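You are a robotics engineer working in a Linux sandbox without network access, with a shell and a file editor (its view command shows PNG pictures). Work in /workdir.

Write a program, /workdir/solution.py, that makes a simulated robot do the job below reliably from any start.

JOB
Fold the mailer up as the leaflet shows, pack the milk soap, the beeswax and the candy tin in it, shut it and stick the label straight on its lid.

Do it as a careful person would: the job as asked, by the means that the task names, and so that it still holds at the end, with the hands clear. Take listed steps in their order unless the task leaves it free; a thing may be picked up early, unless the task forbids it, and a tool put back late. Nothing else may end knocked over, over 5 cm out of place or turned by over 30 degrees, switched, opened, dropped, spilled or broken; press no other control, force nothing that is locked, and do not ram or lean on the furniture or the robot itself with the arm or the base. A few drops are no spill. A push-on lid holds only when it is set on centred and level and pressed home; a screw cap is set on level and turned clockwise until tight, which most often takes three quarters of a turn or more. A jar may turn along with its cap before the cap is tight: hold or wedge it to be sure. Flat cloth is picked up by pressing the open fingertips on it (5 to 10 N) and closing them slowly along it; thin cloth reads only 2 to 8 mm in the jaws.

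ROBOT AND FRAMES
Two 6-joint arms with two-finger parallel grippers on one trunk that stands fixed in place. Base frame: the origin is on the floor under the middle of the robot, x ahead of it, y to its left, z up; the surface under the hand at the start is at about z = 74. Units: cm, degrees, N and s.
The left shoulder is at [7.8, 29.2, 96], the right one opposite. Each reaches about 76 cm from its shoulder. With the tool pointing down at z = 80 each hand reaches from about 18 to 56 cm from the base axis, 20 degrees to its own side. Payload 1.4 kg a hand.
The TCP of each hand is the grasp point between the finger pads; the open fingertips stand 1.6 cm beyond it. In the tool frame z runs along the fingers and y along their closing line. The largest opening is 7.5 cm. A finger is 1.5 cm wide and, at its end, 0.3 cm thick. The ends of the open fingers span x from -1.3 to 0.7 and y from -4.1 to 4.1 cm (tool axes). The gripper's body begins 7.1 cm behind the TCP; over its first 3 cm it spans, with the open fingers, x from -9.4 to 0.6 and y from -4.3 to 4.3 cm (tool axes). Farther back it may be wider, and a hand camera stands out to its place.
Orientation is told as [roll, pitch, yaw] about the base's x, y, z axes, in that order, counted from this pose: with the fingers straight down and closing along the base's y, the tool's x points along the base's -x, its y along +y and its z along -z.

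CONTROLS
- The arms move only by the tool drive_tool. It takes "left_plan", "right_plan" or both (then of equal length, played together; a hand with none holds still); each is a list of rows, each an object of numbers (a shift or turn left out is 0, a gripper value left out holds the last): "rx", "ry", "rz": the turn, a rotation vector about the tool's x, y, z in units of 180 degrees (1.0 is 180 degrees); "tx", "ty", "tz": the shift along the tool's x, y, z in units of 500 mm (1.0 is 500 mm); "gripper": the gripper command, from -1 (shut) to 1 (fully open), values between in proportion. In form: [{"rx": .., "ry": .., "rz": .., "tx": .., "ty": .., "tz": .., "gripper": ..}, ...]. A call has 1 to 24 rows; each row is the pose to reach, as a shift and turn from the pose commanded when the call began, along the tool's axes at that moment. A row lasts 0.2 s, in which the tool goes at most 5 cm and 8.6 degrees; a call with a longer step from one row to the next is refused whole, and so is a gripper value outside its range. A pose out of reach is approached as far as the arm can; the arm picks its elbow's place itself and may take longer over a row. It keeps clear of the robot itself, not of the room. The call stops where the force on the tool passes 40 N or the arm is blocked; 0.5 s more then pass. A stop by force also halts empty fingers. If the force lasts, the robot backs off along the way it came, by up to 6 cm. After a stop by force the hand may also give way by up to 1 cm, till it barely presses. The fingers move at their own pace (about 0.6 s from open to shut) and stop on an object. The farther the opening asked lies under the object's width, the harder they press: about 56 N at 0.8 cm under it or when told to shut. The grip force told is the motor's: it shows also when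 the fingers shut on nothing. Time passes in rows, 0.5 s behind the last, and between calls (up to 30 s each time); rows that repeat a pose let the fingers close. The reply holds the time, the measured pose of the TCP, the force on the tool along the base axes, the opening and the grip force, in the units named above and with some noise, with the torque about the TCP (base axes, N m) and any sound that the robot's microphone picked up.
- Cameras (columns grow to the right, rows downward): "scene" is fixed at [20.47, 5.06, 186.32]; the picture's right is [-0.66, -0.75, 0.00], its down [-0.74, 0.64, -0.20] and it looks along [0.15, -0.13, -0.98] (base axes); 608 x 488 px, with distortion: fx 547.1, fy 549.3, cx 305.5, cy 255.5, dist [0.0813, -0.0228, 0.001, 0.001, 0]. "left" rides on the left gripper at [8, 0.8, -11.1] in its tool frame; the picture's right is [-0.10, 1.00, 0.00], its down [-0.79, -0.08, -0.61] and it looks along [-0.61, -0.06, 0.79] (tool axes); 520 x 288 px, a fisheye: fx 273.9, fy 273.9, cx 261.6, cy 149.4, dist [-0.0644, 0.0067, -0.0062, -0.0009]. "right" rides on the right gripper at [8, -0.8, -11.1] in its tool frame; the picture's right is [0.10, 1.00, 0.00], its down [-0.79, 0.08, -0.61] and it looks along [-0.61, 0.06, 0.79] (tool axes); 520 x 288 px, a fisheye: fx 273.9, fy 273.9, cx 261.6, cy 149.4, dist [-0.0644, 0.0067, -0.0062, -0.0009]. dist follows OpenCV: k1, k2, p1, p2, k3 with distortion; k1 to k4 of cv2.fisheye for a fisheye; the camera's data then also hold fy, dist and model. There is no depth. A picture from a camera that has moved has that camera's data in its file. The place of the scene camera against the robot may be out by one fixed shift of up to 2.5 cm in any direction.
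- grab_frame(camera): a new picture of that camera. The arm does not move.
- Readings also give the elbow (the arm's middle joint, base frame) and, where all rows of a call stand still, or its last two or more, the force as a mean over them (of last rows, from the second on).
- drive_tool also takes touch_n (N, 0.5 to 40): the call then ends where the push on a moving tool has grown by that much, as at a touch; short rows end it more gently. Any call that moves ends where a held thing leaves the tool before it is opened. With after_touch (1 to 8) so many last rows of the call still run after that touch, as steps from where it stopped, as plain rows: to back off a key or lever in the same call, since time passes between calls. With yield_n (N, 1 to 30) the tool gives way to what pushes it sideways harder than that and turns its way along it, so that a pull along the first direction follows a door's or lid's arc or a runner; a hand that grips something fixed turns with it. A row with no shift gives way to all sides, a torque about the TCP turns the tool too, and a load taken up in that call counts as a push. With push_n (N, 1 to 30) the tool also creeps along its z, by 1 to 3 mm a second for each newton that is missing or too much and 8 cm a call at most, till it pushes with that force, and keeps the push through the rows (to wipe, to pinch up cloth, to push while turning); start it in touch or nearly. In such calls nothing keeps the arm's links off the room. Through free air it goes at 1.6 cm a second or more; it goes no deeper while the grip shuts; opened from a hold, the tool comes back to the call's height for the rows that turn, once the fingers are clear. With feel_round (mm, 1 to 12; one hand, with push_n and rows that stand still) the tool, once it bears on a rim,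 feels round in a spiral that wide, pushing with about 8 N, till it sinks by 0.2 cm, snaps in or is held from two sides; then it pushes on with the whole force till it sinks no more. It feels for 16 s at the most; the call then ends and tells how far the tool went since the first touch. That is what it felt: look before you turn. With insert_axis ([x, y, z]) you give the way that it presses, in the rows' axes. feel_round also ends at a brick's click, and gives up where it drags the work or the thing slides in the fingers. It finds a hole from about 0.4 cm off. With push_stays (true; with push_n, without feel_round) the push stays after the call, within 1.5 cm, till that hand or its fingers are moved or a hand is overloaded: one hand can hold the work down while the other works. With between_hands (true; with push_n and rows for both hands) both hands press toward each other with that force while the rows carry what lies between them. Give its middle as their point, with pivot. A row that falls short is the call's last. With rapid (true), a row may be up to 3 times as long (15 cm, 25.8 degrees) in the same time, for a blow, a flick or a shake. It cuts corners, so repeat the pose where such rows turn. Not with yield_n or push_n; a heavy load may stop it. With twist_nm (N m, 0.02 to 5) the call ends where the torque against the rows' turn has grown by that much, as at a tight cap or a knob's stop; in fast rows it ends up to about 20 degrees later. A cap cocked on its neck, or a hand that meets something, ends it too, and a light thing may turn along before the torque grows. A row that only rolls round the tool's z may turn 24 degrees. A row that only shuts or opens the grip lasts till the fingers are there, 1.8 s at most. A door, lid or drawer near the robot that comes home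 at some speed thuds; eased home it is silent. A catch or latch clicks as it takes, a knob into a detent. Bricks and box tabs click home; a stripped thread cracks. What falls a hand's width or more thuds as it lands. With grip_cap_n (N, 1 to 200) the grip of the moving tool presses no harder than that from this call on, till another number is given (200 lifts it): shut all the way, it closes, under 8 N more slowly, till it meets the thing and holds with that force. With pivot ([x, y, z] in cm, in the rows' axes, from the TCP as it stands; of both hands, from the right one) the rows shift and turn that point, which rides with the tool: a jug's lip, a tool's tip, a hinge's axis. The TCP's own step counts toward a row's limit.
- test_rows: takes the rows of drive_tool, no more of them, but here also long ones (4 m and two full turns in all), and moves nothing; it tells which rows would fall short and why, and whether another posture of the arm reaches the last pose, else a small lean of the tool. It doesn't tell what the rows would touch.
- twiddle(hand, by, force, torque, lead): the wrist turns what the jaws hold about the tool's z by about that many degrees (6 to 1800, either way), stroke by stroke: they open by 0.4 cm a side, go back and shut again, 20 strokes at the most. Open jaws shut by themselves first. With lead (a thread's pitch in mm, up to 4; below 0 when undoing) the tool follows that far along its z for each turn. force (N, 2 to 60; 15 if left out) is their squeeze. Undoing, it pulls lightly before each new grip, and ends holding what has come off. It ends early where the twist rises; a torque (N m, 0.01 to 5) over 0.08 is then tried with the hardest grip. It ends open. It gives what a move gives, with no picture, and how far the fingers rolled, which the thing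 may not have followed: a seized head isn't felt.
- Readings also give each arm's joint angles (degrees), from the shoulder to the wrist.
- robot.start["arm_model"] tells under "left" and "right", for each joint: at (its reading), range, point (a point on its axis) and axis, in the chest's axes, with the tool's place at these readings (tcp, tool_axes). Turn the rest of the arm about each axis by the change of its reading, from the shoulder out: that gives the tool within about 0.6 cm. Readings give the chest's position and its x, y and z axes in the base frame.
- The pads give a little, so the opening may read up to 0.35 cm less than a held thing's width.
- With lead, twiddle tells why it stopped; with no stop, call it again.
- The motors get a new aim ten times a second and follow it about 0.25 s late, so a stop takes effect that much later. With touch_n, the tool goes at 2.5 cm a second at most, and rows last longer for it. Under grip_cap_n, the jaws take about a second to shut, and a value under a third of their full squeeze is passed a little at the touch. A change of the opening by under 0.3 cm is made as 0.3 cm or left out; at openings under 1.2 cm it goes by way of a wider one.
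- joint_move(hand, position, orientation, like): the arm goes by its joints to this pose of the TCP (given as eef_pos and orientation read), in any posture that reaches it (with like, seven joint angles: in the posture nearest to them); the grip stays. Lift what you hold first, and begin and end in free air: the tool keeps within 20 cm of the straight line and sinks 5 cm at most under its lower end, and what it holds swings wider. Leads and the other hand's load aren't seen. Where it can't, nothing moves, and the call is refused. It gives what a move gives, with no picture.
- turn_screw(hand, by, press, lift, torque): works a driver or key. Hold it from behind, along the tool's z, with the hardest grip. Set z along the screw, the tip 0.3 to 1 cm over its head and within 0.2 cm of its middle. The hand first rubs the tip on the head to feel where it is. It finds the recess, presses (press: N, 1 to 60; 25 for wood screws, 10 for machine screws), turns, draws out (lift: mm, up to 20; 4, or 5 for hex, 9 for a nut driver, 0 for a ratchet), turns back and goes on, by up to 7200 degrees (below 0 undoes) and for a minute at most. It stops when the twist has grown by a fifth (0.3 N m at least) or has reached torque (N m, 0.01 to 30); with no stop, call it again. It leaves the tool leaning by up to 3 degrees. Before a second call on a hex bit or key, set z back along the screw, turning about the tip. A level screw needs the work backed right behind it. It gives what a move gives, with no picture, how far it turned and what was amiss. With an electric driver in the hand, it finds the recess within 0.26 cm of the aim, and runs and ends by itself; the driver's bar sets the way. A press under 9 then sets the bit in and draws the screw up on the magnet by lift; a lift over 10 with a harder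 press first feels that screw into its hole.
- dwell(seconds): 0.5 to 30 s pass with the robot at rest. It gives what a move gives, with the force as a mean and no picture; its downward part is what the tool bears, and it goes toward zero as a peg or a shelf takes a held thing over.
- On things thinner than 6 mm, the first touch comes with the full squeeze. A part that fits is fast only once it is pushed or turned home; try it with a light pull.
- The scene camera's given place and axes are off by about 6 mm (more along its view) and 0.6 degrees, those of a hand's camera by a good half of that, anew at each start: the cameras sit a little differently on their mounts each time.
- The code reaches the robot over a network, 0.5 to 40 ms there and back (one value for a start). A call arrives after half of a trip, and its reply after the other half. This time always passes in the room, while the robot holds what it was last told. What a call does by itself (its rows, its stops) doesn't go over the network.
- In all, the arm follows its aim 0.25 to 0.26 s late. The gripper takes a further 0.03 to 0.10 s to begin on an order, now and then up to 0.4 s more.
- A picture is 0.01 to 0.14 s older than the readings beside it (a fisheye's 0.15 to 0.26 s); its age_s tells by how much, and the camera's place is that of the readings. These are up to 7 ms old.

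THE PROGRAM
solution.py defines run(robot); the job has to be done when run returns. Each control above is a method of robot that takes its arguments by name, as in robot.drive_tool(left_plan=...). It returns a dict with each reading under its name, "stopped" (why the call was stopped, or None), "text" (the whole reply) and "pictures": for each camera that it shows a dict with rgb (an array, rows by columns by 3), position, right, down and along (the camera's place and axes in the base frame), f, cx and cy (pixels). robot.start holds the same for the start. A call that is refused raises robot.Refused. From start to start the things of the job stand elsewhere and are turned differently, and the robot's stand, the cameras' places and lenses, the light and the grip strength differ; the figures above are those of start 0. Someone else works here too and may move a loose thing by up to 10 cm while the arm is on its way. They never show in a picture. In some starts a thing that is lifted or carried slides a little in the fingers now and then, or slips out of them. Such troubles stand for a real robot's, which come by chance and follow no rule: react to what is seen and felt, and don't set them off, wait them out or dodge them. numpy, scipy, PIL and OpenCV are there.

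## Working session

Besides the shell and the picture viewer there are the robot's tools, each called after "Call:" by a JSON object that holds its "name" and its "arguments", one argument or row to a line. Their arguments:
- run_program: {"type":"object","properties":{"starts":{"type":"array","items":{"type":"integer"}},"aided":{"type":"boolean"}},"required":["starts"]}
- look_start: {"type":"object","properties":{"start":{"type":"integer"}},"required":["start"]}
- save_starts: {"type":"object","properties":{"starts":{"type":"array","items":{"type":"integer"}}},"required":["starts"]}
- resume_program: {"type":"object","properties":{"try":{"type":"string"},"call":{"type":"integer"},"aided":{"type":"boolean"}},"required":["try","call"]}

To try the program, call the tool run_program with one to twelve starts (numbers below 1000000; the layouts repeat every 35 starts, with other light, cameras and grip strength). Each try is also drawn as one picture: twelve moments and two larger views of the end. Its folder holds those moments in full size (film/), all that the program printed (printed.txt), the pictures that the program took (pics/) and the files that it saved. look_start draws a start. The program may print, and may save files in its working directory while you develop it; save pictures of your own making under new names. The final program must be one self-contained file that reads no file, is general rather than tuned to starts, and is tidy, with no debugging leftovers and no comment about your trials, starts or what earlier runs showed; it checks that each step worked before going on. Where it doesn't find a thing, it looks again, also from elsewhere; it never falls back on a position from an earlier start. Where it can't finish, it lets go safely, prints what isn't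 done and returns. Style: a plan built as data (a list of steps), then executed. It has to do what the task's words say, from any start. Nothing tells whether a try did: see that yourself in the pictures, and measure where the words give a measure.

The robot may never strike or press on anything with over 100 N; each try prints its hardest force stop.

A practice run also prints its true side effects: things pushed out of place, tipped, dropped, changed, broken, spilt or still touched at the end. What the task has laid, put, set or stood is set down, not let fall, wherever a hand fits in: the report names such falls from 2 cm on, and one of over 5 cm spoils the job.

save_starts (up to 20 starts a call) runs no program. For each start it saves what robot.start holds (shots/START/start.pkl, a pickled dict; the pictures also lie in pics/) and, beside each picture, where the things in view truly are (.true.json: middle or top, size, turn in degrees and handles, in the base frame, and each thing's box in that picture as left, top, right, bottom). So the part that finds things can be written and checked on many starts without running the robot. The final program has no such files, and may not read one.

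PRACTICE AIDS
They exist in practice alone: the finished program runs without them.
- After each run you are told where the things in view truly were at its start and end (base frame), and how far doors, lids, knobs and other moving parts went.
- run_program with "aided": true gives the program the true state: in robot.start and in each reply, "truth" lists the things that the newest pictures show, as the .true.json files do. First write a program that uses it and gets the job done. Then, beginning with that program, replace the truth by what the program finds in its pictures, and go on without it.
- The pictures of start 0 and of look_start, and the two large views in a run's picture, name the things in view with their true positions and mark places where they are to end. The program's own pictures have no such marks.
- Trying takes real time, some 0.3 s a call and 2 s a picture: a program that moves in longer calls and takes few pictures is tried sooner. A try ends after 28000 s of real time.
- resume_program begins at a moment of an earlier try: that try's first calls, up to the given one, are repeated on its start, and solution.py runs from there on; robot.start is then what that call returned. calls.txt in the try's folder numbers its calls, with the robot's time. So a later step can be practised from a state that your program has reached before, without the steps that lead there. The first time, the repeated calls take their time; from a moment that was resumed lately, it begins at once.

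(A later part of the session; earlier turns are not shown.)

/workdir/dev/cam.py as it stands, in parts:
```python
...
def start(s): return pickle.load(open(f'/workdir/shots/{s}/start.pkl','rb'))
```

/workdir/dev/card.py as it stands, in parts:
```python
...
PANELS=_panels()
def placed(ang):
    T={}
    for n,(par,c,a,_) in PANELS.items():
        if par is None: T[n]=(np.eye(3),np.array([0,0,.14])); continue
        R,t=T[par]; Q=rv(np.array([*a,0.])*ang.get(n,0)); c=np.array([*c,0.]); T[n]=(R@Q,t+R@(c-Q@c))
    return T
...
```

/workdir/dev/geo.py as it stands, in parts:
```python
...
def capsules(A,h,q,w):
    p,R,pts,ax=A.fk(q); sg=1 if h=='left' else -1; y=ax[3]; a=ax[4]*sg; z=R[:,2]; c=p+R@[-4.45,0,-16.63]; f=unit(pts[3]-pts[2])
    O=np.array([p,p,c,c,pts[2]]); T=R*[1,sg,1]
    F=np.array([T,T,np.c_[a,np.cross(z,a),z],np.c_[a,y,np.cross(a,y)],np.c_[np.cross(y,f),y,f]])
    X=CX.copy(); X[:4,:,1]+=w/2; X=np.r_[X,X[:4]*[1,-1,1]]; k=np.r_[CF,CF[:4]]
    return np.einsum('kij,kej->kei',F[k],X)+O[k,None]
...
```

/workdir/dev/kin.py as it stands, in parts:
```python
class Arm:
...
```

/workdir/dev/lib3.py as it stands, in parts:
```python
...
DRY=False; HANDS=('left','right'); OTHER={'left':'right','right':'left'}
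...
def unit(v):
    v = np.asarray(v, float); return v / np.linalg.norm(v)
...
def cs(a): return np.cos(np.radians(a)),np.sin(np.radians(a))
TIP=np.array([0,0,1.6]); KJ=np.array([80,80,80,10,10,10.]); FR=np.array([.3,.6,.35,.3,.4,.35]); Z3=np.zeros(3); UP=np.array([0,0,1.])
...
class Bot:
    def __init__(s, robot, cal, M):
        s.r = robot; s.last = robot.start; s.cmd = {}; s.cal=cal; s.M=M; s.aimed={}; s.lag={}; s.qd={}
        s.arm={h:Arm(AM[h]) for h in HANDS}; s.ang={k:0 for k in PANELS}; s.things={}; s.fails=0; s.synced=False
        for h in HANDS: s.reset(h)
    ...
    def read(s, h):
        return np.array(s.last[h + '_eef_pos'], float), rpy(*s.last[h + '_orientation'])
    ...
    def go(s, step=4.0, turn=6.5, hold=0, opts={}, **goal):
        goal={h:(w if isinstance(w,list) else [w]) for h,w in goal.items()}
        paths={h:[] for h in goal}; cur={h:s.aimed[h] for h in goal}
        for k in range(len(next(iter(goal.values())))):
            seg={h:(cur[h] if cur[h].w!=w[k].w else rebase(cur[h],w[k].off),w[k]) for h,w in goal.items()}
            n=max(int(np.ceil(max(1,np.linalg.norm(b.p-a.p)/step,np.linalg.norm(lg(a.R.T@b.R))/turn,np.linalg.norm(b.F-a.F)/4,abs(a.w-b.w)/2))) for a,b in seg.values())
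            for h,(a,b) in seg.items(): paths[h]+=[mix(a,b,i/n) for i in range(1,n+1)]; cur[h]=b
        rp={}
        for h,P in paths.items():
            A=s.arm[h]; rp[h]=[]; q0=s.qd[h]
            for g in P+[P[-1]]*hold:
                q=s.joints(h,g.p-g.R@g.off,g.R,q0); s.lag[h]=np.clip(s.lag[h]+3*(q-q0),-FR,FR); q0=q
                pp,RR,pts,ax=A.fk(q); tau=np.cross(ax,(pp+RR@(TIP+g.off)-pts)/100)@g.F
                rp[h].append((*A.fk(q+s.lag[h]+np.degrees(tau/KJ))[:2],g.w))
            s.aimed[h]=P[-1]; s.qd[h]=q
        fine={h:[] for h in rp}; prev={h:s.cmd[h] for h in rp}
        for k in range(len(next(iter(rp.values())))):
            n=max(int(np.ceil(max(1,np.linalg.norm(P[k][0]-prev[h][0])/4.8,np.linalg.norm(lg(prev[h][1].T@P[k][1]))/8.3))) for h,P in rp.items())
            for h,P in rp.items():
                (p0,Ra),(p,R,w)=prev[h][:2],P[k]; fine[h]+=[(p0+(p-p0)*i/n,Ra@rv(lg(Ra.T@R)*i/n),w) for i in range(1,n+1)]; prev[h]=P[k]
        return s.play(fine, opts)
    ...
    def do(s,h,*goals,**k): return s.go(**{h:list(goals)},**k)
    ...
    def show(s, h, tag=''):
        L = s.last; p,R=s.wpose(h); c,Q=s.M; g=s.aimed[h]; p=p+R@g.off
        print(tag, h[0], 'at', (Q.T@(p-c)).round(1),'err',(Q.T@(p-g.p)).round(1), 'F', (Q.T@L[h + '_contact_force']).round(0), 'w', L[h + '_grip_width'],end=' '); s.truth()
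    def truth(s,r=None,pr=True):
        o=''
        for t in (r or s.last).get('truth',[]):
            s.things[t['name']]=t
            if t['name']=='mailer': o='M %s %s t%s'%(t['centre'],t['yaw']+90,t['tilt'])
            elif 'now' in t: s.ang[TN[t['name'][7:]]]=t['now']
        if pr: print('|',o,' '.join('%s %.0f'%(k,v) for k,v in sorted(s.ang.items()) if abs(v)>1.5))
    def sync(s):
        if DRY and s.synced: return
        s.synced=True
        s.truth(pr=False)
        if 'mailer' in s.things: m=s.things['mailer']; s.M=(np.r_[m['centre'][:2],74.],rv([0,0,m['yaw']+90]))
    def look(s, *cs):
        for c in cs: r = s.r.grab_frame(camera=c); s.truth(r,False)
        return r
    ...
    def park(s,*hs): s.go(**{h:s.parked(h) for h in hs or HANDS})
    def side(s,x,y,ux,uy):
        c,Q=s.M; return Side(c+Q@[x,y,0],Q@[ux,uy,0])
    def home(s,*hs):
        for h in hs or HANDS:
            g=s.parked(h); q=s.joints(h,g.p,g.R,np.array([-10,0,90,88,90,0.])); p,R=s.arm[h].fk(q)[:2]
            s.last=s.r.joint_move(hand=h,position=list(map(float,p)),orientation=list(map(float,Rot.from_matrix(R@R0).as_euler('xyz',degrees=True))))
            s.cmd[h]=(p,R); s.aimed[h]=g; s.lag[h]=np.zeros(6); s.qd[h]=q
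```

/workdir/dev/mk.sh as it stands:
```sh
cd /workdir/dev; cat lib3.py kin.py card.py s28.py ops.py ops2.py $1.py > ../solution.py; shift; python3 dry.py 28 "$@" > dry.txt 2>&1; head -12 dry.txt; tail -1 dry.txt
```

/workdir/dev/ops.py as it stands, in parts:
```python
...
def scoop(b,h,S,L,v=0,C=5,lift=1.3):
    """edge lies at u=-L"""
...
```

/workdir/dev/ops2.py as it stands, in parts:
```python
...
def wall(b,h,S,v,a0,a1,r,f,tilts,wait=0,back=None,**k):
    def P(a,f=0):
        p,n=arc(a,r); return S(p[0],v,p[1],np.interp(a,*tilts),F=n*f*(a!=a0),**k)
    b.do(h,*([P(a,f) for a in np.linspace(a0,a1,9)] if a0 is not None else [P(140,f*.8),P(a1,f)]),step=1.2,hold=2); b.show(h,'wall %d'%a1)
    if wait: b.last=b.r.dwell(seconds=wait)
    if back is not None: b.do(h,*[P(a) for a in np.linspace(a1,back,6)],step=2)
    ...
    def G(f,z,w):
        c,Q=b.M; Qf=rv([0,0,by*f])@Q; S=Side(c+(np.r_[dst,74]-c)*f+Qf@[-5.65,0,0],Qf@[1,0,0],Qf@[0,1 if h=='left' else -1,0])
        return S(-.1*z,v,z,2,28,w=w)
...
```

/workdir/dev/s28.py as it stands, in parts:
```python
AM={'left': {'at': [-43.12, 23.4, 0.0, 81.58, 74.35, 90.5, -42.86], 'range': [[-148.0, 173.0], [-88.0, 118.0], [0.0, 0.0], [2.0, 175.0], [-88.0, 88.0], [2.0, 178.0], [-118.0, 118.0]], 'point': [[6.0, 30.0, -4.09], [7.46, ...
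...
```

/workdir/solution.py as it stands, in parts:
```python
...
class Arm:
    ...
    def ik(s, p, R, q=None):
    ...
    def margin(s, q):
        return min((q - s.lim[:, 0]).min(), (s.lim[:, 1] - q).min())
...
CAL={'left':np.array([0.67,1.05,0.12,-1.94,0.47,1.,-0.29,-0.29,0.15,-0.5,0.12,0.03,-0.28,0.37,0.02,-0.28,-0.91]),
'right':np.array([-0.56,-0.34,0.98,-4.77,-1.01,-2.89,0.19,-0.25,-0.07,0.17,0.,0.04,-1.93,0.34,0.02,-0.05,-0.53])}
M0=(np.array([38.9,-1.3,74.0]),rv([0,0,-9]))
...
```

View /workdir/dev/v.jpg

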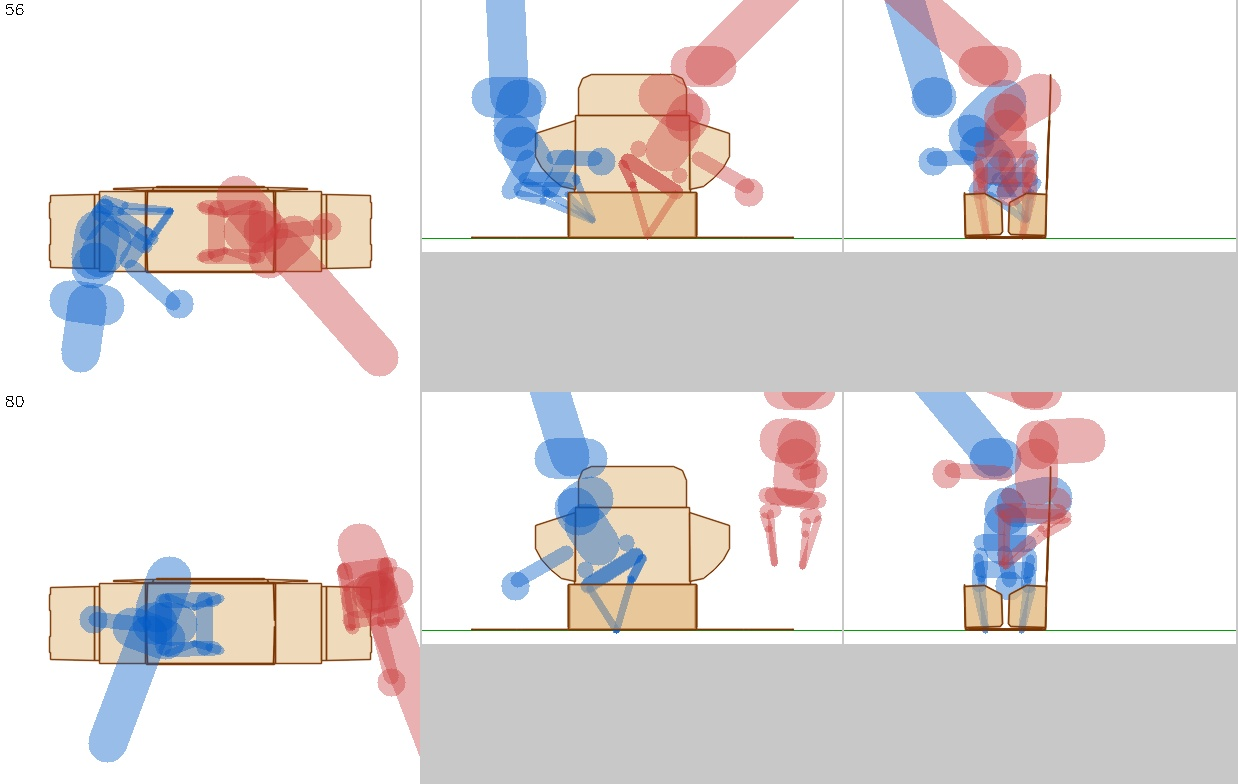

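```bash
cd /workdir/dev; cat > dry.py <<'E'
import sys,pickle,numpy as np,cv2,inspect
src=open('/workdir/solution.py').read(); G={}; exec(src,G); [exec(open('/workdir/dev/'+n+'.py').read(),G) for n in ('geo','card','viz')]; IMS=[]; SHOW=[int(a) for a in sys.argv[2:]]
rv,lg,rpy,Rot,R0=G['rv'],G['lg'],G['rpy'],G['Rot'],G['R0']
import os; MD=eval(os.environ.get('MD','None'))
AN=eval(os.environ.get('AN','{}')); CR=G['CR']
def grid(pl):
    pl=np.array(pl,np.float32); g=[(x,y) for x in np.arange(-13,30,1.) for y in np.arange(-23,24,1.) if cv2.pointPolygonTest(pl,(x,y),False)>0]
    for a,b in zip(pl,np.roll(pl,1,0)): g+=list(np.linspace(a,b,int(np.linalg.norm(a-b))+2))
    return np.c_[np.array(g),np.zeros(len(g))]
GR={n:grid(p[3]) for n,p in G['PANELS'].items() if n!='base'}
NAMES='fin slant back bar motor bodyS bodyC brk cam wr j5 j4 fore fin slant back bar'.split()
def where():
    return '/'.join('%s:%d'%(f.function,f.lineno) for f in inspect.stack(0)[::-1] if f.filename=='<string>' and f.function not in ('run','go','do','play','<lambda>'))
class Fake:
    class Refused(Exception): pass
    def __init__(s,st):
        s.start=st; s.L=dict(st); s.L['truth']=[dict(name='mailer',centre=[MD[0],MD[1],74.1],yaw=MD[2]-90,tilt=0)] if MD else []; s.arm={h:G['Arm'](st['arm_model'][h]) for h in('left','right')}; s.n=0
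        s.P={h:(np.array(st[h+'_eef_pos']),rpy(*st[h+'_orientation'])) for h in s.arm}; s.said=set()
    def drive_tool(s,**a):
        L=dict(s.L); n=max(len(a.get(h+'_plan',[])) for h in s.arm); P0=dict(s.P); s.n+=1; worst=dict(gap=99,body=99,margin=99,table=99,feeder=99); who=None; b=BOT[0]
        T=G['placed'](b.ang); PT={k:(g@T[k][0].T+T[k][1]) for k,g in GR.items()}; PT={k:p@b.M[1].T+b.M[0] for k,p in PT.items() if p[:,2].max()>1}; card={}
        for i in range(n):
            C={}
            for h,A in s.arm.items():
                q=np.array(L[h+'_joint angles'])[A.idx]
                if h+'_plan' in a:
                    p0,Ra=P0[h]; r=a[h+'_plan'][i]
                    p=p0+Ra@[r['tx'],r['ty'],r['tz']]*50; R=Ra@rv(np.array([r['rx'],r['ry'],r['rz']])*180); q,e=A.ik(p,R,q)
                    if np.linalg.norm(p-s.P[h][0])>5 or np.linalg.norm(lg(R.T@s.P[h][1]))>8.6: print('call',s.n,'STEP TOO LONG',h)
                    if 'gripper' in r: L[h+'_grip_width']=3.75*(r['gripper']+1)
                    s.P[h]=(p,R); L[h+'_eef_pos']=list(p); L[h+'_orientation']=list(Rot.from_matrix(R@R0).as_euler('xyz',degrees=True)); L[h+'_joint angles']=list(np.insert(q,2,0))
                    worst['margin']=min(worst['margin'],A.margin(q))
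                    qd,wd=b.trace[h].pop(0); c=G['capsules'](A,h,qd+G['CAL'][h][:6],wd)+G['CAL'][h][12:15]
                    worst['table']=min(worst['table'],(c[4:13,:,2]-74-CR[4:13,None]).min())
                    P=(c[:,:1]+(c[:,1:]-c[:,:1])*np.linspace(0,1,9)[:,None]-[59.4,-30.2,77.7])@rv([0,0,-74]); worst['feeder']=min(worst['feeder'],(np.linalg.norm(np.maximum(abs(P)-[6,6,3.8],0),axis=-1)-CR[:,None]).min())
                    for k,p in PT.items():
                        d=c[:,1]-c[:,0]; t=np.clip(((p[:,None]-c[:,0])*d).sum(-1)/((d*d).sum(-1)+1e-9),0,1); e=(np.linalg.norm(p[:,None]-c[:,0]-t[...,None]*d,axis=-1)-CR).min(0)-.14
                        if k in b.free: continue
                        j=e.argmin()
                        if e[j]<.3: card[h[0],k]=min(card.get((h[0],k),(9,)),(round(float(e[j]),1),NAMES[j]))
                c=C[h]=G['capsules'](A,h,q,L[h+'_grip_width'])
                worst['body']=min(worst['body'],(np.maximum(c[...,0]-16.6,c[...,2]-86)-CR[:,None]).min())
            g=G['gap'](C['left'],C['right'])
            if g.min()<worst['gap']: worst['gap']=g.min(); who=np.unravel_index(g.argmin(),g.shape)
        o=['%s %.1f'%(k,v) for (k,v),m in zip(worst.items(),(1,1,2,.3,1.5)) if v<m]
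        if worst['gap']<1: o.append(NAMES[who[0]]+'-'+NAMES[who[1]])
        o+=['%s.%s>%s %.1f'%(h,v[1],k,v[0]) for (h,k),v in card.items()]
        if o: print(s.n,where(),'; '.join(o))
        if s.n in SHOW: IMS.append(G['draw']({h:G['capsules'](s.arm[h],h,b.qd[h]+G['CAL'][h][:6],b.aimed[h].w)+G['CAL'][h][12:15] for h in s.arm},{**b.ang,**AN.get(s.n,{})},b.M,title=str(s.n)))
        L['time']=round(L['time']+n*.2+.5,1); L['text']='time'; s.L=L; return L
    def joint_move(s,hand,position,orientation):
        L=dict(s.L); h=hand; s.P[h]=(np.array(position),rpy(*orientation)); L[h+'_eef_pos']=position; L[h+'_orientation']=orientation; L[h+'_joint angles']=list(np.insert(s.arm[h].ik(*s.P[h])[0],2,0)); s.L=L; return L
    def grab_frame(s,camera): return s.L
    def dwell(s,seconds): return s.L
seen=[0]; BOT=[]; _i=G['Bot'].__init__
def _j(s,*a): _i(s,*a); BOT.append(s)
G['Bot'].__init__=_j; G['Bot'].save=lambda s,n:None
def pr(*a,**k):
    if a and a[0]=='UNREACHABLE':
        seen[0]+=1
        if seen[0]%6==1: print(f.n+1,where(),*a)
G['print']=pr; G['DRY']=True
f=Fake(pickle.load(open(f'/workdir/shots/{sys.argv[1]}/start.pkl','rb'))); G['run'](f); print('dry ok, unreachable rows',seen[0],'time',f.L['time'],'calls',f.n)
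if IMS: G['cv2'].imwrite('/workdir/dev/v.jpg',np.vstack(IMS))
E
python3 - <<'E'
s=open('lib3.py').read()
s=s.replace("s.synced=False","s.synced=False; s.free=(); s.trace={h:[] for h in HANDS}")
s=s.replace("[:2],g.w))","[:2],g.w,q))")
s=s.replace("(p0,Ra),(p,R,w)=prev[h][:2],P[k];","(p0,Ra),(p,R,w,q)=prev[h][:2],P[k]; s.trace[h]+=[(q,w)]*n;")
s=s.replace("    def sync(s):","    def exp(s,*free,**ang):\n        s.free=free\n        if DRY: s.ang.update(ang)\n    def sync(s):")
open('lib3.py','w').write(s)
E
sed -i 's/head -12 dry.txt; tail -1 dry.txt/head -40 dry.txt/' mk.sh
cat > ops3.py <<'E'
def holdbase(b,h,f=16):
    """h comes from its own side and presses the base"""
    sg=1 if h=='left' else -1; H=b.side(0,0,0,-sg); G=lambda z,F=Z3,u=-2:H(u,-.6,z,33,0,-30,spin=90,w=4,F=F)
    b.exp(); b.do(h,G(11,u=-7),G(8,u=-4),G(1.3)); b.do(h,G(.28),G(.28,[1,0,-f]),step=.4)
def unhold(b,h):
    sg=1 if h=='left' else -1; H=b.side(0,0,0,-sg); G=lambda z,u=-2:H(u,-.6,z,33,0,-30,spin=90,w=4)
    b.exp(); b.do(h,G(.28),G(8,-4),G(11,-8))
def ears(b,h):
    sg=1 if h=='left' else -1; S=b.side(0,9*sg,0,-sg); n='L' if sg>0 else 'R'
    def E(k,e,f=0,r=4.2,z=3,t=.6):
        c,s=cs(e); n=np.array([s,-k*c,0]); p=np.array([-r*c,k*(5.75-r*s),z])-n*t
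        return S(*p,48,yaw=0 if k>0 else -np.interp(e,[20,100,155],[0,35,55]),F=n*f)
    for k,nm in ((-1,'be'+n),(1,'fe'+n)):
        b.exp(); b.do(h,S(-11,k*6,12,48),S(-11,k*11,3,48),E(k,-62)); b.exp(nm,**{nm:85}); b.do(h,*[E(k,e,2.5) for e in np.linspace(-45,155,12)],step=1.5,hold=12); b.show(h,'ear')
        b.do(h,E(k,120),E(k,75),E(k,65,r=7),step=2.5); b.truth()
    b.exp(); b.do(h,S(-12,0,9,40))
def restore(b,h):
    sg=1 if h=='left' else -1; S=b.side(0,9*sg,0,-sg); n='L' if sg>0 else 'R'
    b.exp(); b.do(h,S(-8,9.5,6,48),S(1,9.5,4.5,48)); b.exp('front','fe'+n); b.do(h,S(1,6.2,4.5,48,F=[0,-3,0]),step=1); b.show(h,'front'); b.do(h,S(1,9.5,4.5,48),S(-9,9,10,48)); b.truth()
    b.exp(); b.do(h,S(-12,-2,11,48),S(-12,-11,11,48),S(1.5,-11,10,48)); b.exp('lid','back','tuck','wing'+n,'be'+n); b.do(h,S(1.5,-5.2,10,48,F=[0,1.5,0]),step=1.2); b.show(h,'back'); b.do(h,S(1.5,-9.5,10,48),S(-12,-9.5,11,48)); b.truth()
def roll(b,h):
    sg=1 if h=='left' else -1; S=b.side(0,9.33*sg,0,-sg); n='L' if sg>0 else 'R'
    b.exp('out'+n,'top'+n,'in'+n); scoop(b,h,S,13.47)
    wall(b,h,S,0,8,100,10.5,1.8,([0,100],[48,30]),back=35,w=4.5,finger=-1); b.truth()
    b.do(h,S(-13,0,8,45,w=4.5,finger=-1),S(-17,0,7,60,w=3),S(-12,0,4,60,w=3,finger=1)); b.truth()
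    wall(b,h,S,0,25,90,10.5,1.8,([0,100],[60,58]),w=3,finger=1)
    for be,t,w in ((25,58,7.4),(45,54,7.4),(70,46,7.4),(90,38,7.4),(115,28,6.2),(135,18,4.8),(155,8,3.2),(180,0,0)):
        c,s=cs(be); f=3*min(1,(180-be)/60)
        b.do(h,S(.3+4.6*s-.2*c if be<180 else .35,0,6.6+4.6*c,t,w=w,finger=1,F=[f*c,0,-f*s]),step=1.2,hold=2); b.show(h,'roll %d'%be)
    g=b.aimed[h]; b.do(h,g._replace(w=3.01),hold=3); b.do(h,S(.35,0,10,w=3)); b.truth(); b.exp(**{'out'+n:90,'top'+n:90,'in'+n:90})
E
sed -i 's/ops.py ops2.py/ops.py ops2.py ops3.py/' mk.sh
cat > e25.py <<'E'
def run(robot):
    b=Bot(robot,CAL,M0); b.home(); b.look('scene'); b.sync(); b.truth(); b.exp(front=86,back=88)
    holdbase(b,'left'); ears(b,'right'); restore(b,'right'); roll(b,'right'); unhold(b,'left'); b.park(); b.look('scene'); b.sync(); b.truth()
    holdbase(b,'right'); ears(b,'left'); roll(b,'left'); unhold(b,'right'); b.park(); b.look('scene'); b.truth()
E
MD=38.8,9.6,0 sh mk.sh e25 2
```

```text
1 holdbase:275 l.j5>tuck -0.2
2 holdbase:275 l.j5>tuck -0.2; l.cam>feL -0.4
7 ears:285 r.slant>feR -0.4
8 ears:285 r.bodyS>wingR -1.2; r.slant>beR -0.4
9 ears:286 r.slant>beR -0.5; r.bodyS>wingR -1.2
22 roll:295/wall:212 r.back>wingR -0.4; r.back>lid -0.5; r.bar>tuck -0.8
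23 roll:295/wall:214 r.back>lid -0.5; r.bar>tuck -0.8; r.back>wingR -0.5
25 roll:297/wall:212 r.back>wingR -0.4
26 roll:300 r.bar>wingR -0.6
27 roll:300 r.bar>wingR -0.8
28 roll:300 r.back>lid -0.5; r.bar>wingR -0.9
29 roll:300 r.bar>lid -0.6; r.motor>wingR -1.2
30 roll:300 r.bar>lid -1.1; r.motor>wingR -1.4
31 roll:300 r.bar>lid -0.8; r.motor>wingR -1.4
32 roll:300 r.bar>lid -1.1; r.j5>tuck -1.8; r.motor>wingR -1.4; r.back>back 0.3; r.fin>feR 0.2
33 roll:300 r.back>back -0.3; r.motor>lid -1.3; r.j5>tuck -3.0; r.fin>feR -0.1; r.slant>beR -0.5; r.motor>wingR -1.4
34 roll:301 r.back>back -0.2; r.motor>lid -1.3; r.j5>tuck -3.0; r.fin>feR -0.1; r.slant>beR -0.2; r.motor>wingR -1.4
35 roll:301 r.motor>lid -1.2; r.j5>tuck -2.4; r.motor>wingR -1.0
36 unhold:278 l.j5>tuck -0.2; l.cam>feL -0.4
37 park:113 r.back>wingR -0.2
44 ears:285 body 0.2; l.slant>feL -0.5
45 ears:285 l.slant>beL -0.5; l.bodyS>wingL -1.2
46 ears:286 l.slant>beL -0.5; l.bodyS>wingL -1.3
53 roll:295/wall:212 l.back>wingL -0.6; l.back>lid -0.6; l.bar>tuck -1.0
54 roll:295/wall:214 l.back>lid -0.6; l.bar>tuck -1.0; l.back>wingL -0.5
55 roll:296/joints:44 UNREACHABLE left 1.0 [-29.71  64.53  67.98  86.06  41.74 -48.08]
55 roll:296 margin 0.0
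56 roll:297/wall:212 l.back>wingL -0.4
57 roll:300 l.bar>wingL -0.7
58 roll:300 l.bar>wingL -0.8
59 roll:300 l.back>lid -0.4; l.bar>wingL -0.8
60 roll:300 l.bar>lid -0.8; l.motor>wingL -1.2
61 roll:300 l.bar>lid -0.8; l.motor>wingL -1.4
62 roll:300 l.bar>lid -1.0; l.motor>wingL -1.4
63 roll:300 l.bar>lid -0.9; l.motor>wingL -1.4; l.back>back -0.0; l.j5>tuck -0.6
64 roll:300 l.back>back -0.5; l.j5>lid -1.4; l.j5>tuck -2.7; l.fin>feL -0.3; l.slant>beL -0.5; l.motor>wingL -1.4
65 roll:301 l.back>back -0.4; l.j5>lid -1.4; l.j5>tuck -2.7; l.fin>feL -0.1; l.slant>beL -0.0; l.motor>wingL -1.4
66 roll:301 l.motor>lid -1.2; l.j5>tuck -2.1; l.motor>wingL -1.1
68 park:113 l.back>lid -0.5; l.bodyS>tuck -0.6; l.back>wingL -0.4
dry ok, unreachable rows 1 time 152.6 calls 68
```

```bash
cd /workdir/dev; cat > probe.py <<'E'
import numpy as np,cv2,itertools
for n in ('lib3','kin','card','s28','geo','viz','ops','ops2'): exec(open('/workdir/dev/'+n+'.py').read())
def grid(pl):
    pl=np.array(pl,np.float32); g=[(x,y) for x in np.arange(-13,30,.7) for y in np.arange(-23,24,.7) if cv2.pointPolygonTest(pl,(x,y),False)>0]
    for a,b in zip(pl,np.roll(pl,1,0)): g+=list(np.linspace(a,b,int(np.linalg.norm(a-b)*2)+2))
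    return np.c_[np.array(g),np.zeros(len(g))]
GR={n:grid(p[3]) for n,p in PANELS.items() if n!='base'}
NAMES='fin slant back bar motor bodyS bodyC brk cam wr j5 j4 fore fin slant back bar'.split()
ARM={h:Arm(AM[h]) for h in HANDS}
class Site:
    def __init__(s,x,y,a): s.M=(np.array([x,y,74.]),rv([0,0,a]))
    side=Bot.side
def pose(h,g):
    A=ARM[h]; p=g.p-g.R@(g.off+TIP); q,e=A.ik(p,g.R,np.array([-10,30,90,60,90,0.])); return q,e,capsules(A,h,q,g.w)
def probe(b,h,g,ang,free=(),tip=1.2):
    q,e,c=pose(h,g); c=c.copy()
    for j in (0,1,13,14): c[j,0]+=unit(c[j,1]-c[j,0])*tip
    T=placed(ang); out=[]
    for k,gr in GR.items():
        p=(gr@T[k][0].T+T[k][1])
        if k in free or p[:,2].max()<1: continue
        p=p@b.M[1].T+b.M[0]; d=c[:,1]-c[:,0]; t=np.clip(((p[:,None]-c[:,0])*d).sum(-1)/((d*d).sum(-1)+1e-9),0,1); E=(np.linalg.norm(p[:,None]-c[:,0]-t[...,None]*d,axis=-1)-CR).min(0)-.14
        out.append((round(float(E.min()),1),NAMES[E.argmin()]+'>'+k))
    out.append((round(float((c[2:13,:,2]-74-CR[2:13,None]).min()),1),'table')); out.append((round(float((np.maximum(c[...,0]-16.6,c[...,2]-86)-CR[:,None]).min()),1),'body'))
    out.append((round(float(ARM[h].margin(q)/4-e*5),1),'margin'))
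    return sorted(out)
def best(fn,hs,sites,ang,n=6,free=(),**rng):
    res=[]
    for v in itertools.product(*rng.values()):
        k=dict(zip(rng,v)); o=sorted(sum([probe(Site(*s),h,fn(Site(*s),h,**k),ang,free) for h,ss in zip(hs,sites) for s in ss],[])); seen=[]
        for x in o:
            if x[1][:-1] not in [y[1][:-1] for y in seen]: seen.append(x)
        res.append((o[0][0]+.2*seen[1][0],k,seen[:3]))
    for r in sorted(res,key=lambda r:-r[0])[:n]: print(r[1],r[2])
E
cat > t2.py <<'E'
from probe import *
SG={'left':1,'right':-1}
def E(k,e):
    def f(b,h,tilt,lean,yaw,r=4.2,z=3.5,t=.6):
        sg=SG[h]; S=b.side(0,9*sg,0,-sg); c,s=cs(e); n=np.array([s,-k*c,0]); p=np.array([-r*c,k*(5.75-r*s),z])-n*t
        return S(*p,tilt,lean,yaw)
    return f
W=dict(front=88,back=88); sites=[[(37,0,0),(46,8,0)],[(37,12,0),(46,4,0)]]
for e in (-50,0,90,155):
    print('back',e); best(E(-1,e),HANDS,sites,dict(W,beL=e,beR=e),4,tilt=(20,35,50),lean=(0,20,35),yaw=(20,0,-20,-40))
for e in (-50,0,90,155):
    print('front',e); best(E(1,e),HANDS,sites,dict(W,beL=85,beR=85,feL=e,feR=e),4,tilt=(20,35,50),lean=(-15,0,20),yaw=(20,0,-20))
E
time python3 t2.py
```

```text
back -50
{'tilt': 50, 'lean': 20, 'yaw': 20} [(-0.2, 'slant>beL'), (3.0, 'bodyC>wingL'), (4.0, 'fin>back')]
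{'tilt': 50, 'lean': 0, 'yaw': -20} [(-0.4, 'slant>beL'), (2.4, 'bodyC>wingL'), (3.8, 'fin>back')]
{'tilt': 50, 'lean': 20, 'yaw': -40} [(-0.2, 'fin>beL'), (0.4, 'cam>front'), (0.5, 'fin>wingL')]
{'tilt': 20, 'lean': 0, 'yaw': -20} [(-0.3, 'fin>beL'), (0.8, 'brk>wingL'), (3.6, 'fin>back')]
back 0
{'tilt': 50, 'lean': 0, 'yaw': 0} [(-0.1, 'fin>beL'), (3.6, 'fin>wingL'), (4.5, 'slant>back')]
{'tilt': 50, 'lean': 20, 'yaw': 20} [(-0.3, 'fin>beL'), (3.9, 'fin>wingL'), (4.4, 'slant>back')]
{'tilt': 50, 'lean': 35, 'yaw': 0} [(-0.2, 'fin>beL'), (3.1, 'cam>feL'), (3.9, 'fin>wingL')]
{'tilt': 50, 'lean': 20, 'yaw': -20} [(-0.3, 'fin>beR'), (3.2, 'cam>feL'), (3.5, 'fin>wingL')]
back 90
{'tilt': 50, 'lean': 0, 'yaw': -40} [(0.8, 'fin>beL'), (3.0, 'bar>feL'), (3.8, 'slant>back')]
{'tilt': 50, 'lean': 0, 'yaw': -20} [(0.9, 'fin>beL'), (2.4, 'back>wingL'), (3.2, 'slant>back')]
{'tilt': 50, 'lean': 35, 'yaw': 0} [(0.8, 'fin>beL'), (2.4, 'bar>feL'), (2.6, 'back>wingL')]
{'tilt': 50, 'lean': 20, 'yaw': -20} [(0.7, 'fin>beL'), (2.5, 'bar>feL'), (3.2, 'back>wingL')]
back 155
{'tilt': 35, 'lean': 35, 'yaw': -40} [(0.7, 'slant>beL'), (1.0, 'bodyC>front'), (1.4, 'bodyC>feL')]
{'tilt': 20, 'lean': 35, 'yaw': -40} [(0.4, 'slant>beL'), (1.3, 'back>wingL'), (1.5, 'back>lid')]
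{'tilt': 35, 'lean': 35, 'yaw': -20} [(0.5, 'slant>beL'), (0.8, 'back>wingL'), (1.8, 'slant>lid')]
{'tilt': 35, 'lean': 20, 'yaw': -40} [(0.4, 'back>wingL'), (0.5, 'slant>beL'), (1.6, 'slant>lid')]
front -50
{'tilt': 50, 'lean': -15, 'yaw': 0} [(-0.1, 'fin>feL'), (2.7, 'slant>front'), (3.3, 'j5>wingR')]
{'tilt': 20, 'lean': -15, 'yaw': -20} [(-0.5, 'fin>feL'), (2.5, 'j5>wingL'), (2.8, 'slant>front')]
{'tilt': 20, 'lean': 0, 'yaw': 0} [(-0.4, 'slant>feL'), (1.9, 'body'), (2.2, 'slant>front')]
{'tilt': 35, 'lean': -15, 'yaw': -20} [(-0.4, 'fin>feL'), (1.6, 'body'), (3.2, 'slant>front')]
front 0
{'tilt': 35, 'lean': -15, 'yaw': -20} [(-0.3, 'slant>feL'), (4.2, 'body'), (4.2, 'bodyS>wingL')]
{'tilt': 35, 'lean': 0, 'yaw': 0} [(-0.2, 'slant>feR'), (3.3, 'body'), (3.8, 'bodyS>wingL')]
{'tilt': 50, 'lean': 0, 'yaw': 0} [(-0.2, 'slant>feL'), (3.3, 'body'), (4.3, 'slant>front')]
{'tilt': 20, 'lean': 0, 'yaw': 0} [(-0.2, 'slant>feL'), (3.1, 'back>wingL'), (3.3, 'body')]
front 90
{'tilt': 50, 'lean': 0, 'yaw': -20} [(1.0, 'fin>feL'), (1.3, 'slant>beL'), (2.9, 'bodyS>wingL')]
{'tilt': 50, 'lean': 20, 'yaw': 0} [(0.9, 'fin>feL'), (1.4, 'slant>beL'), (2.5, 'back>wingL')]
{'tilt': 50, 'lean': -15, 'yaw': -20} [(0.9, 'slant>feL'), (1.0, 'slant>beL'), (1.7, 'bodyS>wingL')]
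{'tilt': 50, 'lean': 20, 'yaw': -20} [(0.7, 'fin>feL'), (1.7, 'slant>beL'), (2.1, 'body')]
front 155
{'tilt': 50, 'lean': 20, 'yaw': 20} [(0.3, 'fin>feL'), (0.5, 'back>wingL'), (0.7, 'slant>beL')]
{'tilt': 35, 'lean': 0, 'yaw': -20} [(0.2, 'fin>feL'), (0.6, 'fin>front'), (1.1, 'slant>beL')]
{'tilt': 35, 'lean': 20, 'yaw': 20} [(0.1, 'fin>feL'), (1.0, 'bodyS>wingL'), (1.1, 'fin>front')]
{'tilt': 50, 'lean': 0, 'yaw': -20} [(0.2, 'fin>feL'), (0.4, 'fin>front'), (0.9, 'slant>beL')]
real	0m4.795s
user	0m4.907s
sys	0m0.052s
```

```bash
cd /workdir/dev; python3 - <<'E'
s=open('ops3.py').read()
s=s.replace("return S(*p,48,yaw=0 if k>0 else -np.interp(e,[20,100,155],[0,35,55]),F=n*f)",
"return S(*p,*[np.interp(e,[0,90,155],x) for x in (([50,50,48],[0,0,10],[0,0,0]) if k>0 else ([50,50,35],[0,10,35],[0,-20,-35]))],F=n*f)").replace("r=4.2,z=3,t=.6","r=4.2,z=3.3,t=.6")
s=s.replace("wall(b,h,S,0,8,100,10.5,1.8,([0,100],[48,30]),back=35,w=4.5,finger=-1)","wall(b,h,S,1,8,100,10.5,1.8,([0,100],[48,30]),back=35,w=4.5,finger=-1,lean=22)")
s=s.replace("S(-13,0,8,45,w=4.5,finger=-1),S(-17,0,7,60,w=3),S(-12,0,4,60,w=3,finger=1)","S(-13,1,8,45,22,w=4.5,finger=-1),S(-17,1,7,58,22,w=3),S(-12,1,4,58,22,w=3,finger=1)")
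s=s.replace("wall(b,h,S,0,25,90,10.5,1.8,([0,100],[60,58]),w=3,finger=1)","wall(b,h,S,1,25,90,10.5,1.8,([0,100],[58,58]),w=3,finger=1,lean=22)")
s=s.replace("else .35,0,6.6+4.6*c,t,w=w","else .35,1,6.6+4.6*c,t,26,w=w").replace("S(.35,0,10,w=3)","S(.35,4,10,0,26,w=3)")
s=s.replace("H(u,-.6,z,33,0,-30,","H(u,-.3,z,33,0,-33,").replace("u=-2:","u=-1.3:").replace("u=-2:","u=-1.3:").replace("lambda z,u=-2:","lambda z,u=-1.3:")
s=s.replace("b.exp(); b.do(h,G(.28),G(8,-4),G(11,-8))","b.exp(); b.do(h,G(.28),G(8,-4),G(11,-8),G(15,-16))")
s=s.replace("b.do(h,S(.35,4,10,0,26,w=3));","b.do(h,S(.35,4,10,0,26,w=3),S(-10,6,14,10,20,w=3));")
open('ops3.py','w').write(s)
E
MD=38.8,9.6,0 sh mk.sh e25 2 33
```

```text
1 holdbase:275 l.cam>feL 0.3
2 holdbase:275 l.cam>feL -0.5; l.bar>front 0.2
4 ears:285 gap 0.2; bodyS-cam
5 ears:285 gap 0.2; bodyS-cam
7 ears:285 r.slant>feR -0.4
8 ears:285 r.slant>beR -0.5; r.bodyS>wingR -0.6
9 ears:286 r.slant>beR -0.4; r.bodyS>wingR -0.6
33 roll:300 r.fin>feR -0.4; r.slant>beR -0.1
34 roll:301 r.slant>feR -0.1; r.slant>beR 0.2
36 unhold:278 l.bar>front 0.2; l.cam>feL -0.5
44 ears:285 body 0.2; l.slant>feL -0.4
45 ears:285 l.bodyS>wingL -0.6; l.slant>beL -0.4
46 ears:286 l.slant>beL -0.5; l.bodyS>wingL -0.5
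64 roll:300 l.fin>feL -0.5; l.slant>beL -0.2
65 roll:301 l.slant>feL -0.0
dry ok, unreachable rows 0 time 154.4 calls 68
```

View /workdir/dev/v.jpg

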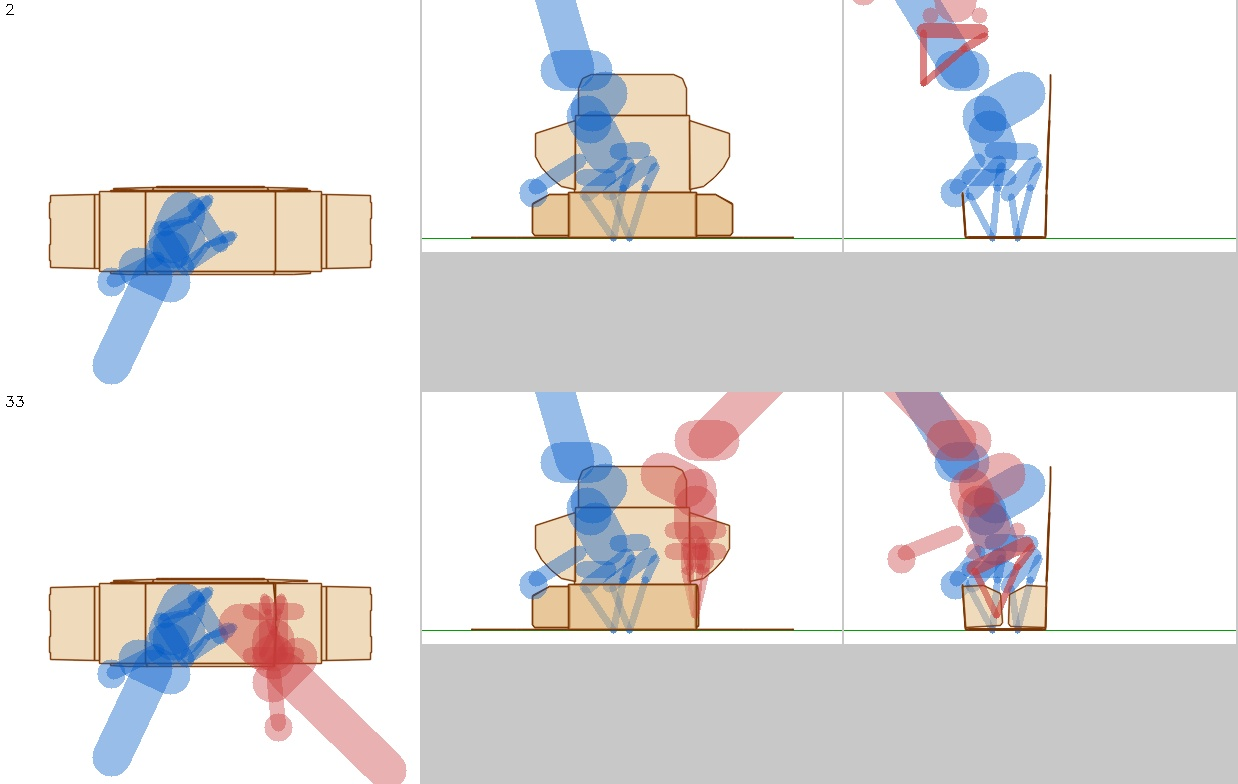

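```bash
cd /workdir/dev; cat > t3.py <<'E'
from probe import *
SG={'left':1,'right':-1}
def E(b,h,k,e,o,r=4.2,z=3.3,t=.6):
    sg=SG[h]; S=b.side(0,9*sg,0,-sg); c,s=cs(e); n=np.array([s,-k*c,0]); p=np.array([-r*c,k*(5.75-r*s),z])-n*t
    return S(*p,*o)
def work(b,h):
    sg=SG[h]; S=b.side(0,9.33*sg,0,-sg)
    return [E(b,h,-1,155,(35,35,-35)),E(b,h,-1,125,(42,24,-28)),E(b,h,1,155,(48,10,0)),S(4.9,1,6.6,38,26,w=7.4,finger=1),S(3.6,1,3.3,18,26,w=4.8,finger=1),S(.35,1,2,0,26),S(2,1,10.5,30,22,w=4.5,finger=-1)]
sites=[('left',37,12),('left',46,4),('right',37,0),('right',46,8)]
WK=[[pose(OTHER[h],g)[2] for g in work(Site(x,y,0),OTHER[h])] for h,x,y in sites]
res=[]
for spin,w,u,v,tilt,lean,yaw in itertools.product((0,90),(0,4),(-3,-1),(-1,1),(15,30),(0,12,24),(0,-15,-30)):
    o=[]
    for (h,x,y),wk in zip(sites,WK):
        b=Site(x,y,0); g=b.side(0,0,0,-SG[h])(u,v,.28,tilt,lean,yaw,spin,w); n='L' if h=='left' else 'R'
        o+=probe(b,h,g,dict(front=88,back=92))[:2]+probe(b,h,g,dict(front=88,back=92,**{k+n:90 for k in ('fe','be','out','top','in')}))[:2]
        c=pose(h,g)[2]; o.append((round(min(gap(c,k).min() for k in wk),1)-1,'gap'))
    o.sort(); seen=[]
    for x in o:
        if x[1][:-1] not in [y[1][:-1] for y in seen]: seen.append(x)
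    res.append((o[0][0]+.2*seen[1][0],(spin,w,u,v,tilt,lean,yaw),seen[:3]))
for r in sorted(res,key=lambda r:-r[0])[:10]: print(r[1:])
E
time python3 t3.py | sed 's/np.float64//g'
```

```text
((90, 0, -3, 1, 30, 12, 0), [(0.4, 'j5>tuck'), (0.6, 'bar>inL'), (0.6, 'bar>topL')])
((90, 0, -3, 1, 30, 12, -15), [(0.3, 'bar>front'), ((0.6000000000000001), 'gap'), (0.9, 'bar>inL')])
((0, 0, -3, 1, 15, 24, 0), [(0.1, 'j5>tuck'), (0.5, 'back>lid'), (0.6, 'bar>front')])
((90, 0, -3, -1, 30, 12, -15), [(-0.1, 'j5>tuck'), ((0.6000000000000001), 'gap'), (0.9, 'bar>inL')])
((90, 4, -3, -1, 30, 12, -15), [(-0.1, 'j5>tuck'), ((0.19999999999999996), 'gap'), (0.4, 'bar>front')])
((90, 0, -3, -1, 30, 24, 0), [(-0.3, 'bodyC>front'), (0.7, 'bar>inL'), ((1.2000000000000002), 'gap')])
((90, 4, -3, -1, 30, 24, 0), [(-0.3, 'bodyC>front'), (0.6, 'bar>inL'), ((1.2999999999999998), 'gap')])
((0, 4, -3, 1, 15, 24, 0), [(-0.3, 'bar>inL'), (-0.3, 'bar>topL'), (0.1, 'j5>tuck')])
((90, 0, -3, 1, 30, 24, 0), [(-0.4, 'bar>front'), ((0.10000000000000009), 'gap'), (0.7, 'bar>inL')])
((0, 0, -3, 1, 15, 24, -15), [((-0.4), 'gap'), (-0.0, 'bar>front'), (1.0, 'back>lid')])
real	0m13.701s
user	0m13.818s
sys	0m0.053s
```

```bash
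cd /workdir/dev; python3 - <<'E'
s=open('ops3.py').read()
s=s.replace("H(u,-.3,z,33,0,-33,spin=90,w=4","H(u,.6,z,29,14,-5,spin=90,w=0").replace("u=-1.3:","u=-3:")
s=s.replace("G(11,u=-7),G(8,u=-4),G(1.3)","G(12,u=-12),G(8,u=-5),G(1.3)").replace("G(8,-4),G(11,-8)","G(8,-5),G(11,-9)")
s=s.replace("S(1.5,-11,10,48))","S(-10,-10,5,55),S(1.5,-9.5,5,55))").replace("S(-12,-11,11,48),","").replace("S(-12,-2,11,48)","S(-12,-2,9,48)").replace("S(1.5,-5.2,10,48,F=[0,1.5,0])","S(1.5,-5.9,5,55,F=[0,3,0])").replace("S(1.5,-9.5,10,48),S(-12,-9.5,11,48)","S(1.5,-9,5,55),S(-10,-9,7,52)")
open('ops3.py','w').write(s)
E
MD=38.8,9.6,0 sh mk.sh e25
```

```text
4 ears:285 gap -1.8; bodyS-cam
5 ears:285 gap -1.8; bodyS-cam
6 ears:286 gap 0.4; bodyS-cam
7 ears:285 r.slant>feR -0.4
8 ears:285 r.slant>beR -0.5; r.bodyS>wingR -0.6
9 ears:286 r.slant>beR -0.4; r.bodyS>wingR -0.6
33 roll:300 r.fin>feR -0.4; r.slant>beR -0.1
34 roll:301 r.slant>feR -0.1; r.slant>beR 0.2
44 ears:285 body 0.2; l.slant>feL -0.4
45 ears:285 l.bodyS>wingL -0.6; l.slant>beL -0.4
46 ears:286 l.slant>beL -0.5; l.bodyS>wingL -0.5
64 roll:300 l.fin>feL -0.5; l.slant>beL -0.2
65 roll:301 l.slant>feL -0.0
dry ok, unreachable rows 0 time 156.6 calls 68
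```

```bash
cd /workdir/dev; sed -i 's/\[50,50,35\],\[0,10,35\],\[0,-20,-35\]/[50,50,38],[0,18,36],[0,-8,-18]/' ops3.py; MD=38.8,9.6,0 sh mk.sh e25 | head -4
```

```text
7 ears:285 r.slant>feR -0.4
8 ears:285 r.slant>beR -0.5; r.bodyS>wingR -0.6
9 ears:286 r.slant>beR -0.4; r.bodyS>wingR -0.6
33 roll:300 r.fin>feR -0.4; r.slant>beR -0.1
```

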